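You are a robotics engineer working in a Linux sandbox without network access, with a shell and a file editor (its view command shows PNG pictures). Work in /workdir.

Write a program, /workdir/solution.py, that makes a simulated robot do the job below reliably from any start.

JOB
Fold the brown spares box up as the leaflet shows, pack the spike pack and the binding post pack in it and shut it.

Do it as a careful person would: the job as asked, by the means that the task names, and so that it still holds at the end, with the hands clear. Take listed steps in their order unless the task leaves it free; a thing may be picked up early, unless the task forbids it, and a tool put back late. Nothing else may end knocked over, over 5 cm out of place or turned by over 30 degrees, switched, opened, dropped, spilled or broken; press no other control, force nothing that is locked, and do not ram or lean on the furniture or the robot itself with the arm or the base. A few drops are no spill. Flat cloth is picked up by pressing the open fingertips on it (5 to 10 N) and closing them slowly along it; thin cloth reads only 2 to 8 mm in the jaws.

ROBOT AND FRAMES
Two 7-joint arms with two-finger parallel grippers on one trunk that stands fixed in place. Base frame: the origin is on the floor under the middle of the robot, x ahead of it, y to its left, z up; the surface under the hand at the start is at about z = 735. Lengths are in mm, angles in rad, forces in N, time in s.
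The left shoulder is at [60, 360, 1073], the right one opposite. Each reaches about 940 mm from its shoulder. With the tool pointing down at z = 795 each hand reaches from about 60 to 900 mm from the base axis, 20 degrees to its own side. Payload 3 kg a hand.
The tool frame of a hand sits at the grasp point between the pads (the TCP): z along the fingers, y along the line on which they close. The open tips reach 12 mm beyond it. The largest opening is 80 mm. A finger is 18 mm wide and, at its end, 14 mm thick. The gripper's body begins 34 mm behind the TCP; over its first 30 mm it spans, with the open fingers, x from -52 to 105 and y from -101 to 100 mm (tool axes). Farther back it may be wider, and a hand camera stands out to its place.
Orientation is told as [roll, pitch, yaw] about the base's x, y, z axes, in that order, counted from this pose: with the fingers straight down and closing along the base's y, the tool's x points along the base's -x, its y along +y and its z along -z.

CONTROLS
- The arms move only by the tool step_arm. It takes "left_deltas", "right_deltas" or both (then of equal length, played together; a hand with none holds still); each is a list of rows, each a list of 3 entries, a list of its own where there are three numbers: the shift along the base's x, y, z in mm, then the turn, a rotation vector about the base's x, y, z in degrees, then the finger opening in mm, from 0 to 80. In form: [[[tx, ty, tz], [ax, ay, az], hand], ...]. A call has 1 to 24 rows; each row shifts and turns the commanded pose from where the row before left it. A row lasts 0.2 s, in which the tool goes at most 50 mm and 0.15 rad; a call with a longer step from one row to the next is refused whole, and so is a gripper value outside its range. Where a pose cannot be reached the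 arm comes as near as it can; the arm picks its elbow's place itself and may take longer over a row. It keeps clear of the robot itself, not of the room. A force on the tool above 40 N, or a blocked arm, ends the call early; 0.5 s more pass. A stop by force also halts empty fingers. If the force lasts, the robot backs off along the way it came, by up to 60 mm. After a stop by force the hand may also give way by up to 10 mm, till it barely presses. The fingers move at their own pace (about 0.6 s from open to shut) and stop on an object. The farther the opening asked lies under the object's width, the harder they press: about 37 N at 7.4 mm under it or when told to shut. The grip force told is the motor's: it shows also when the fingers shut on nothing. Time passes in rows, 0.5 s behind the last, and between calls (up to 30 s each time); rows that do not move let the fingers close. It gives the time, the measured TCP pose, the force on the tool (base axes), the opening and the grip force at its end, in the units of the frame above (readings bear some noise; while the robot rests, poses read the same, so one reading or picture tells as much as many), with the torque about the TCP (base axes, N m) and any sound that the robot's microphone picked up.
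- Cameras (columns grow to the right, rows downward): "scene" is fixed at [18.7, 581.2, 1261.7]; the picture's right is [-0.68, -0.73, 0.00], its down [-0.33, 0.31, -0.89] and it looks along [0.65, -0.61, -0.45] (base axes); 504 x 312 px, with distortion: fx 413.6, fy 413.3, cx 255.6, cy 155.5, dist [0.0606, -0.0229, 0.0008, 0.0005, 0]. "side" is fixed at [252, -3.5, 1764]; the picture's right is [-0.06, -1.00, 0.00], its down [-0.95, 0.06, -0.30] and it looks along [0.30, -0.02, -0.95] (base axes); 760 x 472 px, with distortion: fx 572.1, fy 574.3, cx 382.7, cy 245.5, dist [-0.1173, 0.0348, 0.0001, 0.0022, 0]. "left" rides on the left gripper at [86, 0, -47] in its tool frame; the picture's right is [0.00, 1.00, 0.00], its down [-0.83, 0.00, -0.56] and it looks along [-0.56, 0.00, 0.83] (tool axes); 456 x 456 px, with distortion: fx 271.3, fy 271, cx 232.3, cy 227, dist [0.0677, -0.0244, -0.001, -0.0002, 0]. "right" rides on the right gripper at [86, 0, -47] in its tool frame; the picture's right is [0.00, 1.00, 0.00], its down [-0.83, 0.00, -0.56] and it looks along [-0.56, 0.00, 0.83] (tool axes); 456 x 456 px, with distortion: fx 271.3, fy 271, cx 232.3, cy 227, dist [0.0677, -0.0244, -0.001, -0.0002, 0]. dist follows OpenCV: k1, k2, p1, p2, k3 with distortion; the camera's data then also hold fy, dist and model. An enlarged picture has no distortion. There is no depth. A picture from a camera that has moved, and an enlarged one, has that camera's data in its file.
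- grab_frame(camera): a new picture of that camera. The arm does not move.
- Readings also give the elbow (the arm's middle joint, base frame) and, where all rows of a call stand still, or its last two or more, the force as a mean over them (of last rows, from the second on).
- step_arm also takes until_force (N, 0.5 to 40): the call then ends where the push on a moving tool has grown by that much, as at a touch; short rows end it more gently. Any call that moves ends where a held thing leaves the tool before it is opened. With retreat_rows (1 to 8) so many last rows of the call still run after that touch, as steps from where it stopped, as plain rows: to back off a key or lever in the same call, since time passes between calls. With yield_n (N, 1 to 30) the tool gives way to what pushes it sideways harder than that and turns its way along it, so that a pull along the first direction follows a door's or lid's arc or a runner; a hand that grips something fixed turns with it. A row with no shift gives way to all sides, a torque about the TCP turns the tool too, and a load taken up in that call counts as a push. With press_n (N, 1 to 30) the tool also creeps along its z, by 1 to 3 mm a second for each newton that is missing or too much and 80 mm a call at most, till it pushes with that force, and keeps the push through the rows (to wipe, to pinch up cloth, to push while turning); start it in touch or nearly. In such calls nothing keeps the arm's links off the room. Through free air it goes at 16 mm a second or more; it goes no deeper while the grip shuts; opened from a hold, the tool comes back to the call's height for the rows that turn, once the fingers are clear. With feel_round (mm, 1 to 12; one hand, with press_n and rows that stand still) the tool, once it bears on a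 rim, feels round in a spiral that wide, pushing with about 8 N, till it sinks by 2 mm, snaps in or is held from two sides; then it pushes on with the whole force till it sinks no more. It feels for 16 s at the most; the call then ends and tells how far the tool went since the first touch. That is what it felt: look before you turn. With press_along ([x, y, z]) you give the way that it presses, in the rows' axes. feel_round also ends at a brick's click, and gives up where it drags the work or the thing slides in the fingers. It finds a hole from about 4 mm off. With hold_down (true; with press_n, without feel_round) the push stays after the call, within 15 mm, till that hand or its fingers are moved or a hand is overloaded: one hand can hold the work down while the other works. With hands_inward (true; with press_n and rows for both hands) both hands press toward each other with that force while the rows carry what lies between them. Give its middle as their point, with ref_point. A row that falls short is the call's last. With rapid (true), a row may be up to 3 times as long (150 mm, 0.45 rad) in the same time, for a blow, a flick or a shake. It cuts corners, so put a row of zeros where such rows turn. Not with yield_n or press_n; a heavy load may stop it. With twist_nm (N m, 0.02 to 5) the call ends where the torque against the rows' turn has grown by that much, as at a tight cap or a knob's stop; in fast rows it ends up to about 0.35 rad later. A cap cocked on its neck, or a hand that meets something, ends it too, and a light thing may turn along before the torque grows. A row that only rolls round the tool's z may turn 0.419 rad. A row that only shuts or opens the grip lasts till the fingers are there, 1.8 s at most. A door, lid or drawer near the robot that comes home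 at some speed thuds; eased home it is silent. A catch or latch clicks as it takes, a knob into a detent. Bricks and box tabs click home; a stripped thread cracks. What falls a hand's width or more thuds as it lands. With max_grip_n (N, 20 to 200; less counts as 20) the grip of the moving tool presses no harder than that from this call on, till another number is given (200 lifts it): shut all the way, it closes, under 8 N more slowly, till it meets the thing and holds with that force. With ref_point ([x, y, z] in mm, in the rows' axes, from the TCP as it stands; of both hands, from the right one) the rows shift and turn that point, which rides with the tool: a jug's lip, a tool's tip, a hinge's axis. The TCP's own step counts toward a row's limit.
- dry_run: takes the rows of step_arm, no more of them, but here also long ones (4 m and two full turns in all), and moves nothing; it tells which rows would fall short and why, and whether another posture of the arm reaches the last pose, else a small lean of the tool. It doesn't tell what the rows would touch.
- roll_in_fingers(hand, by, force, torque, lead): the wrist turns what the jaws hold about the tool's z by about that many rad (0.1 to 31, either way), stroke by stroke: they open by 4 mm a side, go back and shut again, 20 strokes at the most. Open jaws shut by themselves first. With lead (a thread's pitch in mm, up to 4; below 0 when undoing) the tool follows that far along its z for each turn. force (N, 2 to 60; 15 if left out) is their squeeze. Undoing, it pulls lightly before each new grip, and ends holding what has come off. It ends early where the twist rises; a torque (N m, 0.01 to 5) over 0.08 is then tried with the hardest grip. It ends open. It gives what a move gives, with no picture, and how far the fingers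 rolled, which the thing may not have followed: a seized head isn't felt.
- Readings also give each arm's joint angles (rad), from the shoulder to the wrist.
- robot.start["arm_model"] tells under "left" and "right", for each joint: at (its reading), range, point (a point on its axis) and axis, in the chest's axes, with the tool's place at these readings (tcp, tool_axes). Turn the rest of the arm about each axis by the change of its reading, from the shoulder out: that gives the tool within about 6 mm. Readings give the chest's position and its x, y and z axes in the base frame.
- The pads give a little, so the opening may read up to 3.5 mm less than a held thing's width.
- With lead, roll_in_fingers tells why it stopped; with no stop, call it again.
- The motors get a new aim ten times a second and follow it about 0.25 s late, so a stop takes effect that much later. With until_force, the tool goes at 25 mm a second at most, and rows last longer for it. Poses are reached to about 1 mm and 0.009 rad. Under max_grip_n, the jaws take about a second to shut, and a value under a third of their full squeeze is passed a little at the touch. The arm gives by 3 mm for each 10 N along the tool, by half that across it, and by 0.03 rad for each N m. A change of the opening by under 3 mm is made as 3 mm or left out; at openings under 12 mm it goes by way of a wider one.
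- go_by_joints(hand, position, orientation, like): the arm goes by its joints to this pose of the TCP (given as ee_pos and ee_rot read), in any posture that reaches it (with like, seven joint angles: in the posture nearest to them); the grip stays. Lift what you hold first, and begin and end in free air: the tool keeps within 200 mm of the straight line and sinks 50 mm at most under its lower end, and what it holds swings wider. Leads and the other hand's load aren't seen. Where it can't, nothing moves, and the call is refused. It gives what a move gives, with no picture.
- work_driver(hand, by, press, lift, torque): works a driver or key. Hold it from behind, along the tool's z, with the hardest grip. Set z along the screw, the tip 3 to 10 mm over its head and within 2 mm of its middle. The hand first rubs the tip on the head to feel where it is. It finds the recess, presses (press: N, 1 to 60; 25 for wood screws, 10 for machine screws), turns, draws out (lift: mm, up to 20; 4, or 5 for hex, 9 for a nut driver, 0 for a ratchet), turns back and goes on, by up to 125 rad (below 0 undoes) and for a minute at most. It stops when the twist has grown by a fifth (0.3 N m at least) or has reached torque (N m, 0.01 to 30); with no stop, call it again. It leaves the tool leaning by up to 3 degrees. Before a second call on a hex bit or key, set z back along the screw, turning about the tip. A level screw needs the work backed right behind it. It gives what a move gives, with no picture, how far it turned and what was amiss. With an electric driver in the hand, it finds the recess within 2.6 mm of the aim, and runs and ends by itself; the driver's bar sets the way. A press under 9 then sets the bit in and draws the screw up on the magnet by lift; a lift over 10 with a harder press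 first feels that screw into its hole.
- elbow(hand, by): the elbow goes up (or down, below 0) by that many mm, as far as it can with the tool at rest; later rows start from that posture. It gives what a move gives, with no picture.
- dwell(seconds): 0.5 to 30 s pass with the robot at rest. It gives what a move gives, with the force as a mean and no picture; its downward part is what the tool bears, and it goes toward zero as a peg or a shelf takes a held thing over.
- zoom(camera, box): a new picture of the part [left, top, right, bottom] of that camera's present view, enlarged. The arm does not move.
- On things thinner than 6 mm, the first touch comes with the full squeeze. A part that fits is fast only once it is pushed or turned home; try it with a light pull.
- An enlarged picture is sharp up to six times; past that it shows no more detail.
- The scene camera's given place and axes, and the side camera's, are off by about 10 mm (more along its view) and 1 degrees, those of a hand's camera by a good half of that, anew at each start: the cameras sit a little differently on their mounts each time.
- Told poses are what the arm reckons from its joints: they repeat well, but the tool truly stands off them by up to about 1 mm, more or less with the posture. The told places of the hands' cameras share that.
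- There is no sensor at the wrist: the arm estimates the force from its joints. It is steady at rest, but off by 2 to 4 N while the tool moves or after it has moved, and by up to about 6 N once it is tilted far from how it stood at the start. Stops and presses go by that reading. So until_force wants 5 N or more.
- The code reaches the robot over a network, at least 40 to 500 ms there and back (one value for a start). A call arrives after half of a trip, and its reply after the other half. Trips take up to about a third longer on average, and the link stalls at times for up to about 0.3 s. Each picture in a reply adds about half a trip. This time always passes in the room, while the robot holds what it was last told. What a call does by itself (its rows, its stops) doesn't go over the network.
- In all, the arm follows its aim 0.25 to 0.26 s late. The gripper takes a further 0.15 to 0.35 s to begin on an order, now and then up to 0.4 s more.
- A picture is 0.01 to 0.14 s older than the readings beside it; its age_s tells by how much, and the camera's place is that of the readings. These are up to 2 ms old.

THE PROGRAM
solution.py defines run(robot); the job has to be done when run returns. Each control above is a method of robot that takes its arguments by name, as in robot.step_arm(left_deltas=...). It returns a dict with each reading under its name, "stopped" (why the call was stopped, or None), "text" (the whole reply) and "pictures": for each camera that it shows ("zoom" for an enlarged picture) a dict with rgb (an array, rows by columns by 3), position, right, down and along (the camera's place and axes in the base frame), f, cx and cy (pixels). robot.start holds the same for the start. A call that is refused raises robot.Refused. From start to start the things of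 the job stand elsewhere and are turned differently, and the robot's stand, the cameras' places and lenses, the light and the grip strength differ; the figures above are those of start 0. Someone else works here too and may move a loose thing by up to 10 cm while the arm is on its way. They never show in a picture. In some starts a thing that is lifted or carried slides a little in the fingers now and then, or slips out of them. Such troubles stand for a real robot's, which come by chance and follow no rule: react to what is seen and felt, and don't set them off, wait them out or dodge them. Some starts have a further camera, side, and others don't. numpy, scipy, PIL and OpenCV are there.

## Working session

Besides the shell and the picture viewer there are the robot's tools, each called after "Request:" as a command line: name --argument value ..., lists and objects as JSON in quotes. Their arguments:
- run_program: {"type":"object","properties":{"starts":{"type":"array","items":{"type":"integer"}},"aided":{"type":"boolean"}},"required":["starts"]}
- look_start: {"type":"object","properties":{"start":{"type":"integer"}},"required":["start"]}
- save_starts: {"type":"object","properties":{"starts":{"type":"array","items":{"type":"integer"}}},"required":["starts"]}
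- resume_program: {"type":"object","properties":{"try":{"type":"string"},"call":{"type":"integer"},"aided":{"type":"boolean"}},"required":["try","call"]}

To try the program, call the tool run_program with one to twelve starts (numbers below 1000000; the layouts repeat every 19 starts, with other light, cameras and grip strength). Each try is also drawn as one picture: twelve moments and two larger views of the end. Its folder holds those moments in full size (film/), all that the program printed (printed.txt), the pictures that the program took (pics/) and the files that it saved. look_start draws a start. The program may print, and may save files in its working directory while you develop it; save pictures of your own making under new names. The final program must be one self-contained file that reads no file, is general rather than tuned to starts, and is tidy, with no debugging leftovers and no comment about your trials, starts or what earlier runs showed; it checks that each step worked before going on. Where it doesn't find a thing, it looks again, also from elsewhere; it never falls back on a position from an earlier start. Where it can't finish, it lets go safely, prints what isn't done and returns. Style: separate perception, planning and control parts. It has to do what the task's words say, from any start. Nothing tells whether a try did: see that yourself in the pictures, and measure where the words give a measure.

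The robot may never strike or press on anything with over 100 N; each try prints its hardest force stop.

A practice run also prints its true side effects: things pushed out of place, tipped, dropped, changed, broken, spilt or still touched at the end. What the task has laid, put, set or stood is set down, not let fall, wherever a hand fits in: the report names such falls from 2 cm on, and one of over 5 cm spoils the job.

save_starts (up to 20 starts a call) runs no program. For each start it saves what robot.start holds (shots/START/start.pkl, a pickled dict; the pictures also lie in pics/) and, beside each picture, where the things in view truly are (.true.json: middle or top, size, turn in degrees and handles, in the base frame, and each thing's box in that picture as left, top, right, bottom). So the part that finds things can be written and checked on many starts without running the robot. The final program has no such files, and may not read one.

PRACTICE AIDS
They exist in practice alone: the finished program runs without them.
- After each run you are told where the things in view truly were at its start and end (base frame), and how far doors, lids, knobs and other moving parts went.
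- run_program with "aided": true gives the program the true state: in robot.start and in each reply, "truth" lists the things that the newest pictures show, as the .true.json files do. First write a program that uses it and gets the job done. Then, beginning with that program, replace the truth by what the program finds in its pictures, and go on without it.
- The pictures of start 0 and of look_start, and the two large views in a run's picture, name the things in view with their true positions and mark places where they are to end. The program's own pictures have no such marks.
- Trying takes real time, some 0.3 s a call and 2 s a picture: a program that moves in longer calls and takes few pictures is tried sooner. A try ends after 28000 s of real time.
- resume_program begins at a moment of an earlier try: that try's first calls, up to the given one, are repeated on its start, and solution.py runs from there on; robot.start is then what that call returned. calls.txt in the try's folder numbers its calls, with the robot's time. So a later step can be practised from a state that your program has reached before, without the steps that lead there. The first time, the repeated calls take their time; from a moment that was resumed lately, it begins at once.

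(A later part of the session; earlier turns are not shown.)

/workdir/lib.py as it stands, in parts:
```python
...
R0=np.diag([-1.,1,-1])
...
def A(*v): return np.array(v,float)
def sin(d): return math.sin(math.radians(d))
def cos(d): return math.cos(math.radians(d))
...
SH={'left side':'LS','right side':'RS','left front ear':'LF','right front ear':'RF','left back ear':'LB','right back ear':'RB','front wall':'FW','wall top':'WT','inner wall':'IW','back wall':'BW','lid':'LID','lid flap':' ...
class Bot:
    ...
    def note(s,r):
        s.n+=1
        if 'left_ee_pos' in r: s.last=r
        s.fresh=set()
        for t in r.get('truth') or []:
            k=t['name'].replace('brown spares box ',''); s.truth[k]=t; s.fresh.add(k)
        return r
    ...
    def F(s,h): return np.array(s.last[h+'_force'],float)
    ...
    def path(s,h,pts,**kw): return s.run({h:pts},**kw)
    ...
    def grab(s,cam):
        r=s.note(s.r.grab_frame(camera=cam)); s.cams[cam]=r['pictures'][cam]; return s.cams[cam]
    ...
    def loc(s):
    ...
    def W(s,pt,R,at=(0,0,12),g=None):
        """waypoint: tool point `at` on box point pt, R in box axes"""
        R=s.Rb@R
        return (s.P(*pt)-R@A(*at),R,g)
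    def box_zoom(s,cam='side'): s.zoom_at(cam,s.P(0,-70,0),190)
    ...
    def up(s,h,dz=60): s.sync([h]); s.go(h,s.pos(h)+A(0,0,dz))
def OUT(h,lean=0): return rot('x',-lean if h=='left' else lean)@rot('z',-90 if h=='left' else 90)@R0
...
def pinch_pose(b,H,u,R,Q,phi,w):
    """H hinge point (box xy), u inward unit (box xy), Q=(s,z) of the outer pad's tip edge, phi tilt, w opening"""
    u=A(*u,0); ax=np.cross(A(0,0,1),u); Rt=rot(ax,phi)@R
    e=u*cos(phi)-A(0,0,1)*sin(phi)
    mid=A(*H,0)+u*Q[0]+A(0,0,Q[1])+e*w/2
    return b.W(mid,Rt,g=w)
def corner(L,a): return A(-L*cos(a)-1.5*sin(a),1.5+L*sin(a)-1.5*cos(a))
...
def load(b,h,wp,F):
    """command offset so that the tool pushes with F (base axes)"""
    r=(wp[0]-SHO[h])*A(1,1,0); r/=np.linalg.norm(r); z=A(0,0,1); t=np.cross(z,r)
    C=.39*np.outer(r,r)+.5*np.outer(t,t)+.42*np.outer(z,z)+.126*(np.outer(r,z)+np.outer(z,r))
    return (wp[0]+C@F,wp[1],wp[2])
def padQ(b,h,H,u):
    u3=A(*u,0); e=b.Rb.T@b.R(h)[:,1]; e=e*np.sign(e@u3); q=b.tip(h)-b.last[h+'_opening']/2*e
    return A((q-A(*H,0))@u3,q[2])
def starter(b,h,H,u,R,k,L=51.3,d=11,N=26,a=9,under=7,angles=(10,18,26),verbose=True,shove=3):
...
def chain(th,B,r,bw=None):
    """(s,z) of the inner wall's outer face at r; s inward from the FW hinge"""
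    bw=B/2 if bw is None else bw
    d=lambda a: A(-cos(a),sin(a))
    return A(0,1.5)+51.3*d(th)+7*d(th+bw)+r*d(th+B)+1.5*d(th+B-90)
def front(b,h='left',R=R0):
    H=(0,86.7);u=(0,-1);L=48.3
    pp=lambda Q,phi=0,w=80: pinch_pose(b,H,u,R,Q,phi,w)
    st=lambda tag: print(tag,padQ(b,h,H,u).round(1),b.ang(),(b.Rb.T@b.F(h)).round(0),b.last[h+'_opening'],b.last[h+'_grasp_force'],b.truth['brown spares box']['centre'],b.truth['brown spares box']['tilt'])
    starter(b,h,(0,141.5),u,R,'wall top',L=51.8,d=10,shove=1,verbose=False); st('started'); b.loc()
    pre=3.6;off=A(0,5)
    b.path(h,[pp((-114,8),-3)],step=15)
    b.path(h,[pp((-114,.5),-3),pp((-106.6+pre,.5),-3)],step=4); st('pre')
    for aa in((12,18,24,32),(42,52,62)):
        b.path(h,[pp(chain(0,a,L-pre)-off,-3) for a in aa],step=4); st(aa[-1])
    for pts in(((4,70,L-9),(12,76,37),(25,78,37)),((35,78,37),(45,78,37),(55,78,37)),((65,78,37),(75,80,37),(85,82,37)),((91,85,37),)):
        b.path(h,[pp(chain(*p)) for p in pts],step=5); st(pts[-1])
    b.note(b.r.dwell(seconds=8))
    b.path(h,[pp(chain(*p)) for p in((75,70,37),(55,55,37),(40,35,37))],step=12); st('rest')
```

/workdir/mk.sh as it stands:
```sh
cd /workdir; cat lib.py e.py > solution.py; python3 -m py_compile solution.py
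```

View /workdir/v/m.png

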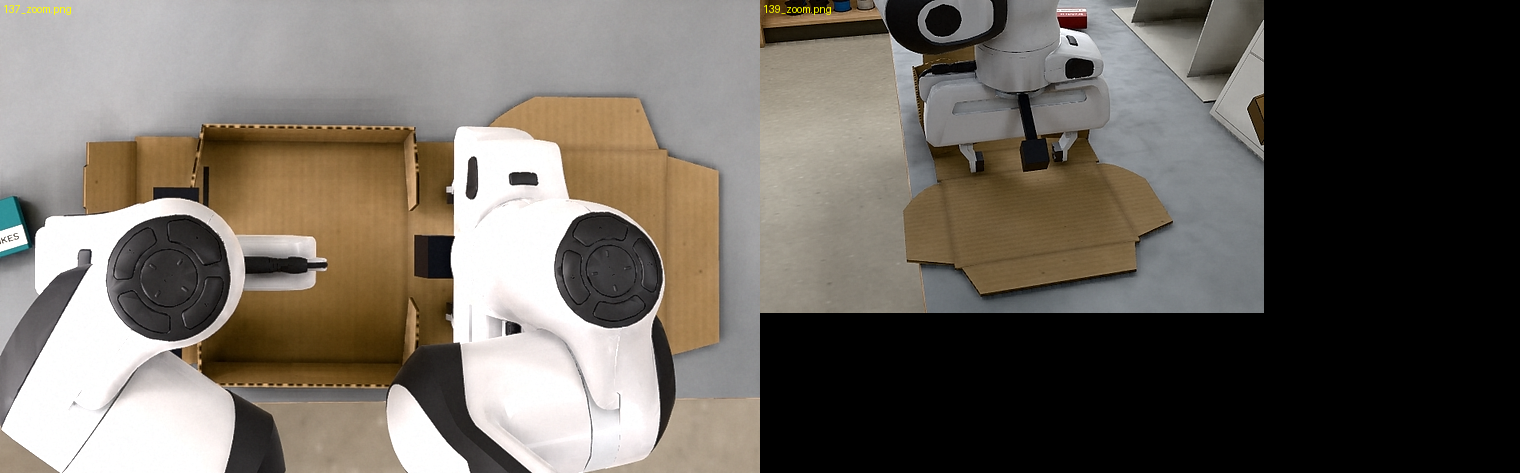

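```bash
cd /workdir && python3 -c "
import json,glob
f=sorted(glob.glob('shots/6/pics/*.true.json'))
print(f)
for ff in f:
    if 'side' in ff or 'scene' in ff:
        d=json.load(open(ff))
        for t in (d if isinstance(d,list) else d.get('things',d)):
            if 'spares' in t['name'] or 'pack' in t['name']: print(t)
        break
" | cut -c1-420; tail -32 runs/028_start6/calls.txt | cut -c1-150
```

```text
['shots/6/pics/000_left.true.json', 'shots/6/pics/000_right.true.json', 'shots/6/pics/000_scene.true.json', 'shots/6/pics/000_side.true.json']
{'name': 'brown spares box', 'centre': [590.0, -136.0, 736.0], 'size': [183.0, 173.0, 3.0], 'yaw': 179.0, 'tilt': 0, 'foot_top_z': [735.0, 738.0], 'box': [163, 161, 251, 201]}
{'name': 'spike pack', 'centre': [610.0, 122.0, 746.0], 'size': [70.0, 44.0, 22.0], 'yaw': -73.0, 'tilt': 0, 'foot_top_z': [735.0, 757.0], 'box': [185, 131, 209, 148]}
{'name': 'brown spares box inside', 'top': [590.0, -137.0, 738.0], 'size': [156.0, 136.0], 'yaw': 179.0}
{'name': 'binding post pack', 'centre': [762.0, 206.0, 746.0], 'size': [78.0, 48.0, 22.0], 'yaw': 168.0, 'tilt': 0, 'foot_top_z': [735.0, 757.0], 'box': [228, 120, 252, 132]}
{'name': 'brown spares box right back ear', 'centre': [471.0, -246.0, 736.0], 'handles': [[475.0, -268.0, 736.0]], 'moves': 'turns', 'axis': [-1.0, 0.02, 0.0], 'pivot': [471.0, -217.0, 736.0], 'now': 0.0, 'shut_open': [90.0, 0.0], 'box': [144, 200, 168, 217]}
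{'name': 'brown spares box back wall', 'centre': [588.0, -248.0, 736.0], 'moves': 'turns', 'axis': [-1.0, 0.02, 0.0], 'pivot': [588.0, -222.0, 736.0], 'now': -0.0, 'shut_open': [90.0, 0.0], 'box': [168, 191, 256, 213]}
{'name': 'brown spares box right side', 'centre': [472.0, -134.0, 736.0], 'moves': 'turns', 'axis': [0.02, 1.0, 0.0], 'pivot': [498.0, -134.0, 736.0], 'now': -0.0, 'shut_open': [90.0, 0.0], 'box': [142, 169, 168, 204]}
{'name': 'brown spares box right lid wing', 'centre': [479.0, -357.0, 736.0], 'handles': [[464.0, -368.0, 736.0]], 'moves': 'turns', 'axis': [0.02, 1.0, 0.0], 'pivot': [499.0, -354.0, 736.0], 'now': 0.0, 'shut_open': [90.0, 0.0], 'box': [151, 213, 179, 258]}
{'name': 'brown spares box lid', 'centre': [586.0, -355.0, 736.0], 'moves': 'turns', 'axis': [-1.0, 0.02, 0.0], 'pivot': [587.0, -273.0, 736.0], 'now': 0.0, 'shut_open': [90.0, 0.0], 'box': [171, 202, 278, 261]}
{'name': 'brown spares box inner wall', 'centre': [592.0, 34.0, 736.0], 'handles': [[593.0, 51.0, 736.0]], 'moves': 'turns', 'axis': [1.0, -0.02, 0.0], 'pivot': [592.0, 9.0, 736.0], 'now': -0.0, 'shut_open': [90.0, 0.0], 'box': [163, 147, 228, 160]}
{'name': 'brown spares box wall top', 'centre': [592.0, 5.0, 736.0], 'moves': 'turns', 'axis': [1.0, -0.02, 0.0], 'pivot': [592.0, 2.0, 736.0], 'now': -0.0, 'shut_open': [90.0, 0.0], 'box': [163, 153, 228, 160]}
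{'name': 'brown spares box right front ear', 'centre': [474.0, -21.0, 736.0], 'handles': [[479.0, 1.0, 736.0]], 'moves': 'turns', 'axis': [1.0, -0.02, 0.0], 'pivot': [473.0, -51.0, 736.0], 'now': -0.0, 'shut_open': [90.0, 0.0], 'box': [143, 160, 162, 171]}
{'name': 'brown spares box left back ear', 'centre': [705.0, -249.0, 736.0], 'handles': [[694.0, -271.0, 736.0]], 'moves': 'turns', 'axis': [-1.0, 0.02, 0.0], 'pivot': [706.0, -221.0, 736.0], 'now': 0.0, 'shut_open': [90.0, 0.0], 'box': [252, 187, 276, 203]}
75 172.8 s step_arm
76 175.4 s step_arm
77 179.7 s step_arm
78 181.1 s step_arm
79 189.6 s dwell
80 193.2 s step_arm
81 194.8 s step_arm
82 194.9 s zoom
83 198.1 s step_arm
84 199.8 s step_arm
85 201.4 s step_arm
86 202.7 s step_arm
87 203.9 s step_arm
88 205.6 s step_arm
89 206.6 s step_arm
90 207.6 s step_arm
91 208.7 s step_arm
92 210.0 s step_arm
93 211.2 s step_arm
94 212.8 s step_arm
95 215.2 s step_arm
96 217.6 s step_arm
97 220.1 s step_arm
98 222.5 s step_arm
99 224.9 s step_arm
100 225.9 s step_arm
101 234.4 s dwell
102 237.2 s step_arm
103 237.3 s grab_frame
104 237.4 s zoom
105 237.7 s grab_frame
106 237.8 s zoom
```

```bash
cd /workdir && cat >> lib.py <<'EOF'
def rollover(b,h='left',R=R0):
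    H=(0,86.7);u=(0,-1);L=48.3
    def pi(Q,w,phi=0): return pinch_pose(b,H,u,R,(Q[0]-w*cos(phi),Q[1]+w*sin(phi)),phi,w)
    heel=A(15,0)
    def st(tag):
        w=b.last[h+'_opening']; t=b.truth
        print(tag,(padQ(b,h,H,u)+A(w,0)).round(1),' '.join(f"{SH[k]}{'=' if k in b.fresh else '~'}{t[k]['now']:.0f}" for k in SH if k in t and SH[k] in('FW','WT','IW','LF','RF','LS','RS')),(b.Rb.T@b.F(h)).round(0),w,b.last[h+'_grasp_force'],t['brown spares box']['centre'],t['brown spares box']['tilt'])
    ch=lambda th,B,r: chain(th,B,r,min(B*.85,100))
    b.path(h,[pi((-122,75),50),pi((-122,28),50)],step=25)
    b.path(h,[pi(ch(0,B,L)-A(0,10)-heel,50) for B in(45,60,75,85)],step=6); st(85)
    for pts in(((2,92,38),(10,97,37),(20,98,37)),((30,98,37),(40,98,37),(50,98,37)),((60,98,37),(70,98,37),(80,98,37))):
        b.path(h,[pi(ch(*p)-heel,50) for p in pts],step=5); st(pts[-1])
    b.path(h,[pi(ch(90,98,23),50)],step=5); st(90)
    b.box_zoom()
    for B,r in((110,25),(125,28),(140,30),(155,32),(168,33),(180,33),(186,33)):
        Q=ch(90,B,r); b.path(h,[pi(Q,max(3,Q[0]+1.5))]+[(None,None,None)]*2,step=4); st(B)
EOF
cat > e.py <<'EOF'
def run(robot):
    b=Bot(robot); b.grip['right']=80; b.grab('side'); b.loc()
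    rollover(b)
    b.path('left',[(None,None,40),(None,None,None),(None,None,None)]); b.up('left',80); b.st()
    b.path('left',[b.W((0,260,150),R0,g=62)]); b.st()
    b.box_zoom(); b.box_zoom('scene')
EOF
sh mk.sh
```

```text
(no output)
```

Request:
resume_program --try "runs/028_start6" --call 102 --aided true

```text
start 6: the program ran to its end; ended at 265 s after 21 calls; force stops 0; side effects: spares box back is still touched; picture: runs/029_start6/film.png
truly, at the start (base frame, mm): brown spares box middle [590.0, -136.0, 736.0], turned 179.0 degrees; spike pack middle [610.0, 122.0, 746.0], turned -73.0 degrees; brown spares box inside top [590.0, -137.0, 738.0], turned 179.0 degrees; binding post pack middle [762.0, 206.0, 746.0], turned 168.0 degrees; oak diffuser block middle [630.0, 445.0, 760.0], turned -85.0 degrees; brown spares box right back ear middle [471.0, -246.0, 736.0], turned to 0.0 degrees (shut 90.0, open 0.0); brown spares box back wall middle [588.0, -248.0, 736.0], turned to -0.0 degrees (shut 90.0, open 0.0); brown spares box right side middle [472.0, -134.0, 736.0], turned to -0.0 degrees (shut 90.0, open 0.0); brown spares box right lid wing middle [479.0, -357.0, 736.0], turned to 0.0 degrees (shut 90.0, open 0.0); cherry diffuser block middle [755.0, 445.0, 775.0], turned -86.0 degrees; oak diffuser block middle [630.0, 525.0, 780.0], turned -90.0 degrees; brown spares box lid middle [586.0, -355.0, 736.0], turned to 0.0 degrees (shut 90.0, open 0.0); brown spares box inner wall middle [592.0, 34.0, 736.0], turned to -0.0 degrees (shut 90.0, open 0.0); brown spares box wall top middle [592.0, 5.0, 736.0], turned to -0.0 degrees (shut 90.0, open 0.0); brown spares box right front ear middle [474.0, -21.0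, 736.0], turned to -0.0 degrees (shut 90.0, open 0.0); brown spares box left back ear middle [705.0, -249.0, 736.0], turned to 0.0 degrees (shut 90.0, open 0.0)
truly, at the end (base frame, mm): brown spares box middle [594.0, -139.0, 737.0], turned 179.0 degrees; spike pack middle [610.0, 122.0, 746.0], turned -73.0 degrees; brown spares box inside top [594.0, -141.0, 738.0], turned 179.0 degrees; binding post pack middle [762.0, 206.0, 746.0], turned 168.0 degrees; brown spares box back wall middle [592.0, -251.0, 736.0], turned to -0.0 degrees (shut 90.0, open 0.0); brown spares box left back ear middle [660.0, -225.0, 766.0], turned to 86.5 degrees (shut 90.0, open 0.0); brown spares box right back ear middle [523.0, -223.0, 768.0], turned to 86.4 degrees (shut 90.0, open 0.0); brown spares box lid middle [590.0, -358.0, 737.0], turned to 0.5 degrees (shut 90.0, open 0.0); brown spares box left lid wing middle [697.0, -363.0, 737.0], turned to 0.0 degrees (shut 90.0, open 0.0); brown spares box right lid wing middle [483.0, -359.0, 737.0], turned to 0.1 degrees (shut 90.0, open 0.0); brown spares box left side middle [690.0, -141.0, 762.0], turned to 80.8 degrees (shut 90.0, open 0.0); brown spares box right side middle [497.0, -137.0, 762.0], turned to 77.2 degrees (shut 90.0, open 0.0); brown spares box inner wall middle [597.0, 15.0, 764.0], turned to 3.0 degrees (shut 90.0, open 0.0); brown spares box lid flap middle [588.0, -461.0, 738.0], turned to -0.0 degrees (shut 90.0, open 0.0); brown spares box wall top middle [597.0, 1.0, 739.0], turned to 56.2 degrees (shut 90.0, open 0.0); brown spares box front wall middle [596.0, -27.0, 737.0], turned to -0.2 degrees (shut 90.0, open 0.0)
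truly, parts that move: brown spares box right back ear turns from 90 (shut) to 0 (open) degrees: 0 at the start, 0 to 86.6 on the way, 86.4 at the end; brown spares box back wall turns from 90 (shut) to 0 (open) degrees: -0 at the start, -0.1 to 2.4 on the way, -0 at the end; brown spares box right side turns from 90 (shut) to 0 (open) degrees: -0 at the start, -0 to 77.2 on the way, 77.2 at the end; brown spares box right lid wing turns from 90 (shut) to 0 (open) degrees: 0 at the start, 0 to 0.1 on the way, 0.1 at the end; brown spares box lid turns from 90 (shut) to 0 (open) degrees: 0 at the start, 0 to 0.5 on the way, 0.5 at the end; brown spares box inner wall turns from 90 (shut) to 0 (open) degrees: -0 at the start, -0.1 to 15.6 on the way, 3 at the end; brown spares box wall top turns from 90 (shut) to 0 (open) degrees: -0 at the start, -0 to 95.2 on the way, 56.2 at the end; brown spares box right front ear turns from 90 (shut) to 0 (open) degrees: -0 at the start, -0 to 88.6 on the way, 88.3 at the end
85 [-74.3  46. ] LS=81 RS~77 LF=80 RF=88 FW=1 WT=75 IW=8 [1. 2. 2.] 49.6 0.1 [594.0, -139.0, 736.0] 0
(20, 98, 37) [-46.9  59.3] LS=81 RS~77 LF=80 RF=88 FW=9 WT=95 IW=10 [1. 3. 2.] 49.2 0.1 [594.0, -139.0, 740.0] 2
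(50, 98, 37) [-12.8  66.5] LS=81 RS~77 LF=83 RF=88 FW=-0 WT=56 IW=3 [ 0. -0.  1.] 50.0 0.0 [594.0, -139.0, 737.0] 0
(80, 98, 37) [19.2 56.9] LS=81 RS=77 LF=83 RF=88 FW=-0 WT=56 IW=3 [-0. -0.  0.] 50.0 0.1 [594.0, -139.0, 737.0] 0
90 [29.8 52. ] LS=81 RS=77 LF=83 RF=88 FW=-0 WT=56 IW=3 [-0. -0.  0.] 50.0 0.1 [594.0, -139.0, 737.0] 0
110 [30.8 45.5] LS=81 RS=77 LF=83 RF=88 FW=-0 WT=56 IW=3 [0. 0. 2.] 32.9 0.0 [594.0, -139.0, 737.0] 0
125 [31. 37.] LS=81 RS=77 LF=83 RF=88 FW=-0 WT=56 IW=3 [1. 0. 2.] 32.9 0.0 [594.0, -139.0, 737.0] 0
140 [27.3 29.9] LS=81 RS=77 LF=83 RF=88 FW=-0 WT=56 IW=3 [-0. -1.  1.] 28.9 0.0 [594.0, -139.0, 737.0] 0
155 [21.8 23.5] LS=81 RS=77 LF=83 RF=88 FW=-0 WT=56 IW=3 [ 1. -0.  1.] 22.9 0.2 [594.0, -139.0, 737.0] 0
168 [15.3 19.6] LS=81 RS=77 LF=83 RF=88 FW=-0 WT=56 IW=3 [ 0. -0.  2.] 16.6 0.0 [594.0, -139.0, 737.0] 0
180 [ 8.3 18.8] LS=81 RS=77 LF=83 RF=88 FW=-0 WT=56 IW=3 [ 0. -1.  2.] 9.6 0.0 [594.0, -139.0, 737.0] 0
186 [ 5.3 18. ] LS=81 RS=77 LF=83 RF=88 FW=-0 WT=56 IW=3 [-0. -0.  1.] 7.0 0.0 [594.0, -139.0, 737.0] 0
[17]  [-1.4 85.  98.1] F [-1. -1.  0.] LB=86 RB=86 IW=3 RF=88 LF=83 WT=56 RS=77 LS~81 box 594 -139 737 179 0
[18]  [ -0.9 259.8 149.9] F [-0. -0.  1.] LB=86 RB=86 IW=3 RF~88 LF~83 WT=56 RS=77 LS=81 box 594 -139 737 179 0
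```

```bash
cd /workdir && cat >> lib.py <<'EOF'
def sidehold(b,h='right',sx=-1,Y=-58,z=28):
    R=OUT(h,15)
    b.path(h,[b.W((sx*95,Y,85),R,g=44),b.W((sx*95,Y,z+12),R)],step=25)
    b.path(h,[b.W((sx*91.5,Y,z),R)],step=8)
    b.path(h,[(None,None,16),(None,None,None),(None,None,None),(None,None,0),(None,None,None),(None,None,None),(None,None,None)]); b.st('grip',h)
    b.path(h,[b.W((sx*91.5,Y,z-5),R),(None,None,None),(None,None,None)],step=3); b.st('down',h)
EOF
sed -i 's/H=(0,86.7);u=(0,-1);L=48.3\n    def pi/XX/' lib.py
python3 - <<'EOF'
s=open('/workdir/lib.py').read()
s=s.replace("def rollover(b,h='left',R=R0):\n    H=(0,86.7)","def rollover(b,h='left',R=R0):\n    H=(12,86.7)")
open('/workdir/lib.py','w').write(s)
EOF
cat > e.py <<'EOF'
def run(robot):
    b=Bot(robot); b.grip['right']=80; b.grab('side'); b.loc()
    b.up('right',80); b.grab('side'); b.loc()
    sidehold(b); b.grab('side'); b.loc()
    rollover(b)
    b.path('left',[(None,None,40),(None,None,None),(None,None,None)]); b.up('left',80); b.st()
    b.path('left',[b.W((0,260,150),R0,g=62)]); b.st()
    b.box_zoom(); b.box_zoom('scene')
EOF
sh mk.sh
```

```text
(no output)
```

Request:
resume_program --try "runs/028_start6" --call 102 --aided true

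```text
start 6: the program ran to its end; ended at 275 s after 28 calls; force stops 0; side effects: spares box right side is still touched; picture: runs/030_start6/film.png
truly, at the start (base frame, mm): brown spares box middle [590.0, -136.0, 736.0], turned 179.0 degrees; spike pack middle [610.0, 122.0, 746.0], turned -73.0 degrees; brown spares box inside top [590.0, -137.0, 738.0], turned 179.0 degrees; binding post pack middle [762.0, 206.0, 746.0], turned 168.0 degrees; oak diffuser block middle [630.0, 445.0, 760.0], turned -85.0 degrees; brown spares box right back ear middle [471.0, -246.0, 736.0], turned to 0.0 degrees (shut 90.0, open 0.0); brown spares box back wall middle [588.0, -248.0, 736.0], turned to -0.0 degrees (shut 90.0, open 0.0); brown spares box right side middle [472.0, -134.0, 736.0], turned to -0.0 degrees (shut 90.0, open 0.0); brown spares box right lid wing middle [479.0, -357.0, 736.0], turned to 0.0 degrees (shut 90.0, open 0.0); cherry diffuser block middle [755.0, 445.0, 775.0], turned -86.0 degrees; oak diffuser block middle [630.0, 525.0, 780.0], turned -90.0 degrees; brown spares box lid middle [586.0, -355.0, 736.0], turned to 0.0 degrees (shut 90.0, open 0.0); brown spares box inner wall middle [592.0, 34.0, 736.0], turned to -0.0 degrees (shut 90.0, open 0.0); brown spares box wall top middle [592.0, 5.0, 736.0], turned to -0.0 degrees (shut 90.0, open 0.0); brown spares box right front ear middle [474.0, -21.0, 736.0], turned to -0.0 degrees (shut 90.0, open 0.0); brown spares box left back ear middle [705.0, -249.0, 736.0], turned to 0.0 degrees (shut 90.0, open 0.0)
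truly, at the end (base frame, mm): brown spares box middle [593.0, -139.0, 736.0], turned 179.0 degrees; spike pack middle [610.0, 122.0, 746.0], turned -73.0 degrees; brown spares box inside top [593.0, -141.0, 738.0], turned 179.0 degrees; binding post pack middle [762.0, 206.0, 746.0], turned 168.0 degrees; brown spares box right back ear middle [528.0, -223.0, 762.0], turned to 86.4 degrees (shut 90.0, open 0.0); brown spares box right side middle [501.0, -137.0, 762.0], turned to 89.8 degrees (shut 90.0, open 0.0); brown spares box back wall middle [590.0, -252.0, 737.0], turned to 0.1 degrees (shut 90.0, open 0.0); brown spares box right front ear middle [532.0, -54.0, 762.0], turned to 88.4 degrees (shut 90.0, open 0.0); brown spares box left back ear middle [658.0, -226.0, 766.0], turned to 86.5 degrees (shut 90.0, open 0.0); brown spares box right lid wing middle [481.0, -360.0, 737.0], turned to 0.1 degrees (shut 90.0, open 0.0); brown spares box inner wall middle [596.0, 18.0, 762.0], turned to 2.9 degrees (shut 90.0, open 0.0); brown spares box lid middle [588.0, -359.0, 737.0], turned to -0.1 degrees (shut 90.0, open 0.0); brown spares box left side middle [688.0, -141.0, 762.0], turned to 80.6 degrees (shut 90.0, open 0.0); brown spares box front wall middle [595.0, -27.0, 737.0], turned to 0.9 degrees (shut 90.0, open 0.0); brown spares box wall top middle [596.0, 1.0, 740.0], turned to 48.5 degrees (shut 90.0, open 0.0); brown spares box left front ear middle [662.0, -53.0, 766.0], turned to 80.1 degrees (shut 90.0, open 0.0)
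truly, parts that move: brown spares box right back ear turns from 90 (shut) to 0 (open) degrees: 0 at the start, 0 to 86.5 on the way, 86.4 at the end; brown spares box back wall turns from 90 (shut) to 0 (open) degrees: -0 at the start, -0.1 to 0.5 on the way, 0.1 at the end; brown spares box right side turns from 90 (shut) to 0 (open) degrees: -0 at the start, -0 to 91.2 on the way, 89.8 at the end; brown spares box right lid wing turns from 90 (shut) to 0 (open) degrees: 0 at the start, 0 to 0.1 on the way, 0.1 at the end; brown spares box lid turns from 90 (shut) to 0 (open) degrees: 0 at the start, -0.1 to 0.5 on the way, -0.1 at the end; brown spares box inner wall turns from 90 (shut) to 0 (open) degrees: -0 at the start, -0 to 9.3 on the way, 2.9 at the end; brown spares box wall top turns from 90 (shut) to 0 (open) degrees: -0 at the start, -0 to 90.6 on the way, 48.5 at the end; brown spares box right front ear turns from 90 (shut) to 0 (open) degrees: -0 at the start, -0 to 88.4 on the way, 88.4 at the end
[6] grip [-93.7 -56.4  19.8] F [-2.  0.  0.] LB=86 RB=86 IW=2 RF=88 LF=80 WT=47 RS=90 LS=81 box 591 -139 737 179 0
[7] down [-93.4 -56.5  19.6] F [-5. -0. 14.] LB=86 RB=86 IW=2 RF=88 LF=80 WT=47 RS=90 LS=81 box 591 -139 736 179 0
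85 [-74.3  45.4] LS=81 RS=90 LF=80 RF=88 FW=1 WT=74 IW=7 [1. 2. 2.] 49.6 0.0 [592.0, -139.0, 736.0] 0
(20, 98, 37) [-46.2  58.3] LS=81 RS=91 LF=80 RF=88 FW=14 WT=91 IW=9 [0. 3. 1.] 49.2 0.1 [593.0, -140.0, 738.0] 1
(50, 98, 37) [-12.4  65.7] LS=81 RS=90 LF=80 RF=88 FW=1 WT=49 IW=3 [0. 0. 1.] 50.0 0.0 [593.0, -140.0, 736.0] 0
(80, 98, 37) [20.6 56.2] LS=81 RS=90 LF=80 RF=88 FW=1 WT=48 IW=3 [-0. -1.  2.] 50.0 0.0 [593.0, -140.0, 736.0] 0
90 [30.4 51.2] LS=81 RS=90 LF=80 RF=88 FW=1 WT=48 IW=3 [-0.  0.  0.] 50.0 0.1 [593.0, -140.0, 736.0] 0
110 [31.9 44.7] LS=81 RS=90 LF=80 RF=88 FW=1 WT=48 IW=3 [ 1. -0.  1.] 32.9 0.0 [593.0, -140.0, 736.0] 0
125 [31.8 36.4] LS=81 RS=90 LF=80 RF=88 FW=1 WT=48 IW=3 [ 0. -1.  2.] 32.9 0.0 [593.0, -140.0, 736.0] 0
140 [28.1 29. ] LS=81 RS=90 LF=80 RF=88 FW=1 WT=48 IW=3 [-0. -1.  2.] 28.9 0.1 [593.0, -140.0, 736.0] 0
155 [22.3 22.5] LS=81 RS=90 LF=80 RF=88 FW=1 WT=48 IW=3 [-0.  0.  1.] 22.9 0.0 [593.0, -140.0, 736.0] 0
168 [15.7 19.3] LS=81 RS=90 LF=80 RF=88 FW=1 WT=48 IW=3 [-0.  0.  1.] 16.6 0.1 [593.0, -140.0, 736.0] 0
180 [ 9.  18.3] LS=81 RS=90 LF=80 RF=88 FW=1 WT=48 IW=3 [-1.  0.  1.] 9.6 0.0 [593.0, -140.0, 736.0] 0
186 [ 5.8 17.6] LS=81 RS=90 LF=80 RF=88 FW=1 WT=48 IW=3 [-1. -1.  0.] 7.0 0.1 [593.0, -139.0, 736.0] 0
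[24]  [10.7 84.4 97.9] F [0. 1. 1.] LB=86 RB=86 IW=3 RF=88 LF=80 WT=48 RS=90 LS=81 box 593 -139 736 179 0
[25]  [ -1.2 259.9 150.4] F [ 0. -0.  1.] LB=86 RB=86 IW=3 RF=88 LF=80 WT=48 RS=90 LS=81 box 593 -139 736 179 0
```

```bash
cd /workdir && python3 - <<'EOF'
s=open('/workdir/lib.py').read()
i=s.index('def front(b'); j=s.index('def rollover')
s=s[:i]+'''def fwst(b,h,tag,inner=False):
    w=b.last[h+'_opening']; t=b.truth
    print(tag,(padQ(b,h,(0,86.7),(0,-1))+A(w*inner,0)).round(1),' '.join(f"{SH[k]}{'=' if k in b.fresh else '~'}{t[k]['now']:.0f}" for k in SH if k in t and SH[k] in('FW','WT','IW','LF','RF','LS','RS')),(b.Rb.T@b.F(h)).round(0),w,b.last[h+'_grasp_force'],t['brown spares box']['centre'],t['brown spares box']['tilt'])
def front(b,h='left',R=R0,w=60):
    H=(0,86.7);u=(0,-1);L=106.6
    pp=lambda Q,phi=0: pinch_pose(b,H,u,R,Q,phi,w)
    st=lambda tag: fwst(b,h,tag)
    ch=lambda th,B,r: chain(th,B,r,B*.85)
    b.path(h,[pp((-114,60),-5),pp((-114,8),-5)],step=25)
    b.path(h,[pp((-114,.5),-5),pp((-L+3.6,.5),-5)],step=4); st('pre')
    for aa in(((4,3.6,4),(8,3.6,5),(12,3.6,5),(16,3.8,6)),((22,4,6),(28,4.5,7),(35,5,7)),((42,5.5,8),(50,6,8),(58,6,8)),((66,6,9),(74,6,10),(82,6,12))):
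        b.path(h,[pp(corner(L-p,a)-A(0,o),-5 if a<20 else 0) for a,p,o in aa],step=6); st(aa[-1][0])
    for pts in(((75,40,36),(85,45,36)),((90,55,36),(90,70,36),(90,85,36))):
        b.path(h,[pp(ch(*p)) for p in pts],step=6); st(pts[-1])
    b.note(b.r.dwell(seconds=6))
    b.path(h,[pp(ch(*p)) for p in((80,70,36),(60,55,36),(40,35,36))],step=12); st('rest')
'''+s[j:]
i=s.index("    b.path(h,[pi((-122,75),50)"); j=s.index("    b.box_zoom()\n    for B,r")
s=s[:i]+'''    b.path(h,[pi((-75,125),50),pi((-75,72),50)],step=25)
    for pts in(((45,45,36),(55,52,36),(70,62,36)),((85,75,37),(90,85,37))):
        b.path(h,[pi(ch(*p)-heel,50) for p in pts],step=6); st(pts[-1])
    b.path(h,[pi(ch(90,98,23),50)],step=5); st(90)
'''+s[j:]
s=s.replace("H=(12,86.7)","H=(0,86.7)")
open('/workdir/lib.py','w').write(s)
EOF
cat > e.py <<'EOF'
def run(robot):
    b=Bot(robot); b.grip['right']=80; b.loc()
    b.path('left',[b.W((0,170,110),R0,g=60)])
    front(b); b.up('left',60); b.loc()
    rollover(b)
    b.path('left',[(None,None,40),(None,None,None),(None,None,None)]); b.up('left',80); b.st()
    b.path('left',[b.W((0,260,150),R0,g=62)]); b.st()
    b.box_zoom(); b.box_zoom('scene')
EOF
sh mk.sh
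```

```text
(no output)
```

Request:
resume_program --try "runs/027_start6" --call 82 --aided true

```text
start 6: the program ran to its end; ended at 248 s after 31 calls; force stops 0; side effects: spares box back is still touched; picture: runs/031_start6/film.png
truly, at the start (base frame, mm): brown spares box middle [590.0, -136.0, 736.0], turned 179.0 degrees; spike pack middle [610.0, 122.0, 746.0], turned -73.0 degrees; brown spares box inside top [590.0, -137.0, 738.0], turned 179.0 degrees; binding post pack middle [762.0, 206.0, 746.0], turned 168.0 degrees; oak diffuser block middle [630.0, 445.0, 760.0], turned -85.0 degrees; brown spares box right back ear middle [471.0, -246.0, 736.0], turned to 0.0 degrees (shut 90.0, open 0.0); brown spares box back wall middle [588.0, -248.0, 736.0], turned to -0.0 degrees (shut 90.0, open 0.0); brown spares box right side middle [472.0, -134.0, 736.0], turned to -0.0 degrees (shut 90.0, open 0.0); brown spares box right lid wing middle [479.0, -357.0, 736.0], turned to 0.0 degrees (shut 90.0, open 0.0); cherry diffuser block middle [755.0, 445.0, 775.0], turned -86.0 degrees; oak diffuser block middle [630.0, 525.0, 780.0], turned -90.0 degrees; brown spares box lid middle [586.0, -355.0, 736.0], turned to 0.0 degrees (shut 90.0, open 0.0); brown spares box inner wall middle [592.0, 34.0, 736.0], turned to -0.0 degrees (shut 90.0, open 0.0); brown spares box wall top middle [592.0, 5.0, 736.0], turned to -0.0 degrees (shut 90.0, open 0.0); brown spares box right front ear middle [474.0, -21.0, 736.0], turned to -0.0 degrees (shut 90.0, open 0.0); brown spares box left back ear middle [705.0, -249.0, 736.0], turned to 0.0 degrees (shut 90.0, open 0.0)
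truly, at the end (base frame, mm): brown spares box middle [594.0, -138.0, 737.0], turned 179.0 degrees; spike pack middle [610.0, 122.0, 746.0], turned -73.0 degrees; brown spares box inside top [593.0, -139.0, 738.0], turned 179.0 degrees; binding post pack middle [762.0, 206.0, 746.0], turned 168.0 degrees; brown spares box back wall middle [592.0, -250.0, 736.0], turned to 0.0 degrees (shut 90.0, open 0.0); brown spares box left back ear middle [660.0, -224.0, 766.0], turned to 86.6 degrees (shut 90.0, open 0.0); brown spares box right back ear middle [523.0, -221.0, 768.0], turned to 86.5 degrees (shut 90.0, open 0.0); brown spares box lid middle [590.0, -357.0, 737.0], turned to 0.4 degrees (shut 90.0, open 0.0); brown spares box left lid wing middle [697.0, -362.0, 737.0], turned to 0.0 degrees (shut 90.0, open 0.0); brown spares box right lid wing middle [483.0, -358.0, 737.0], turned to 0.1 degrees (shut 90.0, open 0.0); brown spares box left side middle [689.0, -139.0, 762.0], turned to 80.8 degrees (shut 90.0, open 0.0); brown spares box right side middle [496.0, -136.0, 762.0], turned to 77.2 degrees (shut 90.0, open 0.0); brown spares box inner wall middle [596.0, 32.0, 737.0], turned to -0.7 degrees (shut 90.0, open 0.0); brown spares box lid flap middle [588.0, -459.0, 738.0], turned to -0.0 degrees (shut 90.0, open 0.0); brown spares box wall top middle [596.0, 3.0, 737.0], turned to 0.6 degrees (shut 90.0, open 0.0); brown spares box front wall middle [595.0, -25.0, 737.0], turned to -0.2 degrees (shut 90.0, open 0.0)
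truly, parts that move: brown spares box right back ear turns from 90 (shut) to 0 (open) degrees: 0 at the start, 0 to 86.6 on the way, 86.5 at the end; brown spares box back wall turns from 90 (shut) to 0 (open) degrees: -0 at the start, -0.1 to 0.2 on the way, 0 at the end; brown spares box right side turns from 90 (shut) to 0 (open) degrees: -0 at the start, -0 to 77.2 on the way, 77.2 at the end; brown spares box right lid wing turns from 90 (shut) to 0 (open) degrees: 0 at the start, 0 to 0.1 on the way, 0.1 at the end; brown spares box lid turns from 90 (shut) to 0 (open) degrees: 0 at the start, 0 to 0.4 on the way, 0.4 at the end; brown spares box inner wall turns from 90 (shut) to 0 (open) degrees: -0 at the start, -0.9 to 5.3 on the way, -0.7 at the end; brown spares box wall top turns from 90 (shut) to 0 (open) degrees: -0 at the start, -0 to 5.9 on the way, 0.6 at the end; brown spares box right front ear turns from 90 (shut) to 0 (open) degrees: -0 at the start, -0 to 88.6 on the way, 88.5 at the end
pre [-106.4    1.3] LS=81 RS~77 LF=80 RF=89 FW=0 WT=1 IW=-0 [-1.  6.  2.] 61.0 2.6 [593.0, -137.0, 737.0] 0
16 [-103.9   22.1] LS=81 RS~77 LF=80 RF=88 FW=6 WT=6 IW=5 [0. 7. 2.] 61.8 3.9 [593.0, -137.0, 736.0] 0
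35 [-83.8  52.2] LS=81 RS~77 LF=80 RF=88 FW=-0 WT=0 IW=-1 [0. 1. 0.] 59.9 0.1 [593.0, -138.0, 737.0] 0
58 [-54.3  78.5] LS=81 RS~77 LF=80 RF=88 FW=-0 WT=0 IW=-1 [ 0. -0.  1.] 59.9 0.0 [593.0, -138.0, 737.0] 0
82 [-15.1  89.5] LS=81 RS=77 LF=80 RF=88 FW=-0 WT=0 IW=-1 [0. 1. 1.] 59.9 0.0 [593.0, -138.0, 737.0] 0
(85, 45, 36) [21.5 87.1] LS=81 RS=77 LF=80 RF=88 FW=-0 WT=0 IW~-1 [-0.  0.  1.] 59.9 0.1 [593.0, -138.0, 737.0] 0
(90, 85, 36) [43.1 59.8] LS=81 RS=77 LF=80 RF=88 FW=-0 WT=0 IW~-1 [-0. -0.  0.] 59.9 0.0 [593.0, -138.0, 737.0] 0
rest [-52.4  75.7] LS~81 RS=77 LF=80 RF=88 FW=-0 WT=0 IW=-1 [-1. -1.  1.] 59.9 0.0 [593.0, -138.0, 737.0] 0
(70, 62, 36) [-6.2 82.6] LS=81 RS~77 LF=80 RF=88 FW=-0 WT=1 IW=-1 [ 1. -0.  2.] 50.0 0.1 [593.0, -138.0, 737.0] 0
(90, 85, 37) [27.8 59.4] LS=81 RS=77 LF=80 RF=88 FW=-0 WT=1 IW=-1 [-0.  0.  1.] 50.0 0.1 [593.0, -138.0, 737.0] 0
90 [29.6 51.9] LS=81 RS=77 LF=80 RF=88 FW=-0 WT=1 IW=-1 [ 0. -0.  1.] 50.0 0.0 [593.0, -138.0, 737.0] 0
110 [31.  44.9] LS=81 RS=77 LF=80 RF=88 FW=-0 WT=1 IW=-1 [0. 1. 1.] 32.9 0.1 [593.0, -138.0, 737.0] 0
125 [30.  36.8] LS=81 RS=77 LF=80 RF=88 FW=-0 WT=1 IW=-1 [-0. -0.  2.] 32.9 0.0 [593.0, -138.0, 737.0] 0
140 [26.9 29.4] LS=81 RS=77 LF=80 RF=88 FW=-0 WT=1 IW=-1 [-0. -0.  1.] 28.9 0.2 [593.0, -138.0, 737.0] 0
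155 [21.5 22.9] LS=81 RS=77 LF=80 RF=88 FW=-0 WT=1 IW=-1 [0. 1. 1.] 22.9 0.1 [593.0, -138.0, 737.0] 0
168 [15.6 19.9] LS=81 RS=77 LF=80 RF=88 FW=-0 WT=1 IW=-1 [-0.  0.  0.] 17.0 0.0 [593.0, -138.0, 737.0] 0
180 [ 8.2 18.1] LS=81 RS=77 LF=80 RF=88 FW=-0 WT=1 IW=-1 [-0. -0.  2.] 10.0 0.1 [593.0, -138.0, 737.0] 0
186 [ 4.4 18.6] LS=81 RS=77 LF=80 RF=88 FW=-0 WT=1 IW=-1 [-1. -0.  2.] 5.5 0.1 [594.0, -138.0, 737.0] 0
[27]  [-0.9 85.5 98.8] F [ 0. -1.  1.] LB=87 RB=86 LS=81 RS~77 LF=80 RF=88 box 594 -138 737 179 0
[28]  [ -0.7 260.1 149.5] F [-0. -1.  1.] LB=87 RB=86 LS=81 RS=77 LF~80 RF~88 box 594 -138 737 179 0
```

```bash
cd /workdir && python3 - <<'EOF'
s=open('/workdir/lib.py').read()
i=s.index("    b.path(h,[pp((-114,60),-5)"); j=s.index("    for pts in(((75,40,36)")
s=s[:i]+'''    starter(b,h,(0,145),u,R,'inner wall',L=48.3,d=-10.5,shove=1,angles=(10,20,30)); st('started'); b.loc()
    b.path(h,[pp((-114,14),-4)]*3,step=25)
    b.path(h,[pp((-114,.5),-4),pp((-L+3.6,.5),-4)],step=4); st('pre')
    for aa in(((8,4,5),(14,5.2,5),(20,6.6,5)),((26,8,5),(32,9.5,5),(40,11,5)),((50,12,6),(60,12,8)),((70,12,10),(80,12,12))):
        b.path(h,[pp(corner(L-p,a)-A(0,o),-4 if a<20 else 0) for a,p,o in aa],step=6); st(aa[-1][0])
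'''+s[j:]
s=s.replace("for pts in(((75,40,36),(85,45,36)),","for pts in(((72,48,36),(85,48,36)),")
open('/workdir/lib.py','w').write(s)
EOF
sh mk.sh
```

```text
(no output)
```

Request:
resume_program --try "runs/027_start6" --call 82 --aided true

```text
start 6: the program ran to its end; ended at 264 s after 40 calls; force stops 0; side effects: spares box back is still touched; picture: runs/032_start6/film.png
truly, at the start (base frame, mm): brown spares box middle [590.0, -136.0, 736.0], turned 179.0 degrees; spike pack middle [610.0, 122.0, 746.0], turned -73.0 degrees; brown spares box inside top [590.0, -137.0, 738.0], turned 179.0 degrees; binding post pack middle [762.0, 206.0, 746.0], turned 168.0 degrees; oak diffuser block middle [630.0, 445.0, 760.0], turned -85.0 degrees; brown spares box right back ear middle [471.0, -246.0, 736.0], turned to 0.0 degrees (shut 90.0, open 0.0); brown spares box back wall middle [588.0, -248.0, 736.0], turned to -0.0 degrees (shut 90.0, open 0.0); brown spares box right side middle [472.0, -134.0, 736.0], turned to -0.0 degrees (shut 90.0, open 0.0); brown spares box right lid wing middle [479.0, -357.0, 736.0], turned to 0.0 degrees (shut 90.0, open 0.0); cherry diffuser block middle [755.0, 445.0, 775.0], turned -86.0 degrees; oak diffuser block middle [630.0, 525.0, 780.0], turned -90.0 degrees; brown spares box lid middle [586.0, -355.0, 736.0], turned to 0.0 degrees (shut 90.0, open 0.0); brown spares box inner wall middle [592.0, 34.0, 736.0], turned to -0.0 degrees (shut 90.0, open 0.0); brown spares box wall top middle [592.0, 5.0, 736.0], turned to -0.0 degrees (shut 90.0, open 0.0); brown spares box right front ear middle [474.0, -21.0, 736.0], turned to -0.0 degrees (shut 90.0, open 0.0); brown spares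 box left back ear middle [705.0, -249.0, 736.0], turned to 0.0 degrees (shut 90.0, open 0.0)
truly, at the end (base frame, mm): brown spares box middle [593.0, -138.0, 736.0], turned 179.0 degrees; spike pack middle [610.0, 122.0, 746.0], turned -73.0 degrees; brown spares box inside top [593.0, -139.0, 738.0], turned 179.0 degrees; binding post pack middle [762.0, 206.0, 746.0], turned 168.0 degrees; brown spares box back wall middle [592.0, -250.0, 736.0], turned to -0.1 degrees (shut 90.0, open 0.0); brown spares box left back ear middle [659.0, -224.0, 766.0], turned to 86.6 degrees (shut 90.0, open 0.0); brown spares box right back ear middle [524.0, -222.0, 766.0], turned to 86.5 degrees (shut 90.0, open 0.0); brown spares box lid middle [590.0, -357.0, 737.0], turned to 0.5 degrees (shut 90.0, open 0.0); brown spares box left lid wing middle [697.0, -362.0, 737.0], turned to 0.0 degrees (shut 90.0, open 0.0); brown spares box right lid wing middle [483.0, -359.0, 737.0], turned to 0.1 degrees (shut 90.0, open 0.0); brown spares box left side middle [689.0, -139.0, 762.0], turned to 80.9 degrees (shut 90.0, open 0.0); brown spares box right side middle [498.0, -136.0, 762.0], turned to 80.3 degrees (shut 90.0, open 0.0); brown spares box wall top middle [595.0, -19.0, 780.0], turned to 29.8 degrees (shut 90.0, open 0.0); brown spares box inner wall middle [595.0, -41.0, 795.0], turned to 69.7 degrees (shut 90.0, open 0.0); brown spares box lid flap middle [589.0, -459.0, 738.0], turned to -0.0 degrees (shut 90.0, open 0.0); brown spares box front wall middle [595.0, -35.0, 757.0], turned to 51.9 degrees (shut 90.0, open 0.0)
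truly, parts that move: brown spares box right back ear turns from 90 (shut) to 0 (open) degrees: 0 at the start, 0 to 86.6 on the way, 86.5 at the end; brown spares box back wall turns from 90 (shut) to 0 (open) degrees: -0 at the start, -0.1 to -0 on the way, -0.1 at the end; brown spares box right side turns from 90 (shut) to 0 (open) degrees: -0 at the start, -0 to 87.7 on the way, 80.3 at the end; brown spares box right lid wing turns from 90 (shut) to 0 (open) degrees: 0 at the start, 0 to 0.1 on the way, 0.1 at the end; brown spares box lid turns from 90 (shut) to 0 (open) degrees: 0 at the start, 0 to 0.5 on the way, 0.5 at the end; brown spares box inner wall turns from 90 (shut) to 0 (open) degrees: -0 at the start, -0 to 121 on the way, 69.7 at the end; brown spares box wall top turns from 90 (shut) to 0 (open) degrees: -0 at the start, -0.1 to 58 on the way, 29.8 at the end; brown spares box right front ear turns from 90 (shut) to 0 (open) degrees: -0 at the start, -0 to 97.5 on the way, 88.1 at the end
.5 g 9.6 ang 20.3 [595.0, 7.0, 737.0]
free Q -54.0 12.3 phi 5.8 F -1 1 w 51.4 g 0.1 ang 6.3 [595.0, 7.0, 737.0]
started [-111.3   12.3] LS=81 RS~77 LF=80 RF=88 FW=0 WT=1 IW=6 [-1.  1.  1.] 51.4 0.1 [593.0, -138.0, 736.0] 0
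pre [-106.1    1. ] LS=81 RS~77 LF=80 RF=88 FW=0 WT=1 IW=6 [-1.  7.  4.] 61.8 3.0 [593.0, -138.0, 736.0] 0
20 [-98.3  29.5] LS=81 RS~77 LF=80 RF=88 FW=7 WT=10 IW=16 [-1.  7.  3.] 62.2 4.1 [593.0, -138.0, 736.0] 0
40 [-75.5  57. ] LS=81 RS~77 LF=80 RF=88 FW=15 WT=28 IW=22 [1. 4. 2.] 61.4 1.9 [594.0, -138.0, 736.0] 0
60 [-49.3  75.5] LS=81 RS~77 LF=80 RF=88 FW=29 WT=37 IW=22 [0. 4. 2.] 61.0 1.8 [593.0, -138.0, 736.0] 0
80 [-18.   83.7] LS=81 RS=77 LF=80 RF=88 FW=45 WT=48 IW=22 [1. 2. 4.] 61.0 0.6 [593.0, -138.0, 736.0] 0
(85, 48, 36) [23.2 85.9] LS=79 RS=77 LF=86 RF=88 FW=77 WT=44 IW=18 [0. 1. 3.] 60.7 0.0 [593.0, -138.0, 736.0] 0
(90, 85, 36) [44.6 63.3] LS=80 RS=80 LF=95 RF=98 FW=88 WT=42 IW=44 [ 0. -0.  7.] 60.3 0.1 [593.0, -138.0, 736.0] 0
rest [-51.9  74.8] LS~81 RS=80 LF=85 RF=89 FW=49 WT=23 IW=24 [-0. -1.  2.] 60.7 0.0 [594.0, -138.0, 736.0] 0
(70, 62, 36) [-6.3 83.7] LS=80 RS~80 LF=86 RF=89 FW=72 WT=30 IW=29 [-0.  1.  3.] 50.3 0.1 [594.0, -138.0, 736.0] 0
(90, 85, 37) [26.5 61.4] LS=80 RS=80 LF=97 RF=97 FW=91 WT=39 IW=46 [-1.  5.  6.] 49.6 0.0 [594.0, -138.0, 736.0] 0
90 [27.6 57.4] LS=81 RS=81 LF=96 RF=96 FW=91 WT=37 IW=55 [-3.  7. 14.] 48.8 0.1 [594.0, -138.0, 736.0] 0
110 [29.9 50.6] LS=82 RS=82 LF=94 RF=94 FW=91 WT=38 IW=70 [ 1.  3. 11.] 31.4 0.0 [594.0, -138.0, 736.0] 0
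125 [30.7 43.6] LS=83 RS=83 LF=93 RF=93 FW=91 WT=36 IW=84 [ 2. -1. 12.] 31.8 0.0 [594.0, -138.0, 736.0] 0
140 [28.  36.5] LS=84 RS=84 LF=92 RF=92 FW=91 WT=37 IW=96 [ 1.  1. 12.] 29.2 2.7 [594.0, -138.0, 736.0] 0
155 [22.6 28.9] LS=86 RS=86 LF=91 RF=91 FW=90 WT=42 IW=108 [ 1.  1. 12.] 24.1 4.8 [594.0, -138.0, 736.0] 0
168 [15.5 23.3] LS=87 RS=87 LF=90 RF=90 FW=90 WT=49 IW=115 [1. 1. 9.] 17.4 4.1 [594.0, -138.0, 736.0] 0
  ! stopped in row 3 (left hand): the held thing left the tool; the commanded pose is now the measured one
180 [ 9.4 19.5] LS=88 RS=88 LF=90 RF=90 FW=90 WT=56 IW=120 [ 1. -2.  3.] 12.2 2.9 [593.0, -138.0, 736.0] 0
186 [ 7.6 18.3] LS=88 RS=88 LF=90 RF=90 FW=90 WT=58 IW=121 [-0. -3.  1.] 9.2 9.5 [593.0, -138.0, 736.0] 0
[36]  [-0.4 85.4 98.8] F [0. 0. 0.] LB=87 RB=86 IW=70 WT=30 FW=52 LS=81 RS~88 LF=85 RF=88 box 593 -138 736 179 0
[37]  [  0.4 260.3 149.5] F [-0. -1.  1.] LB=87 RB=86 IW=70 WT=30 FW=52 LS=81 RS=80 LF~85 RF~88 box 593 -138 736 179 0
```

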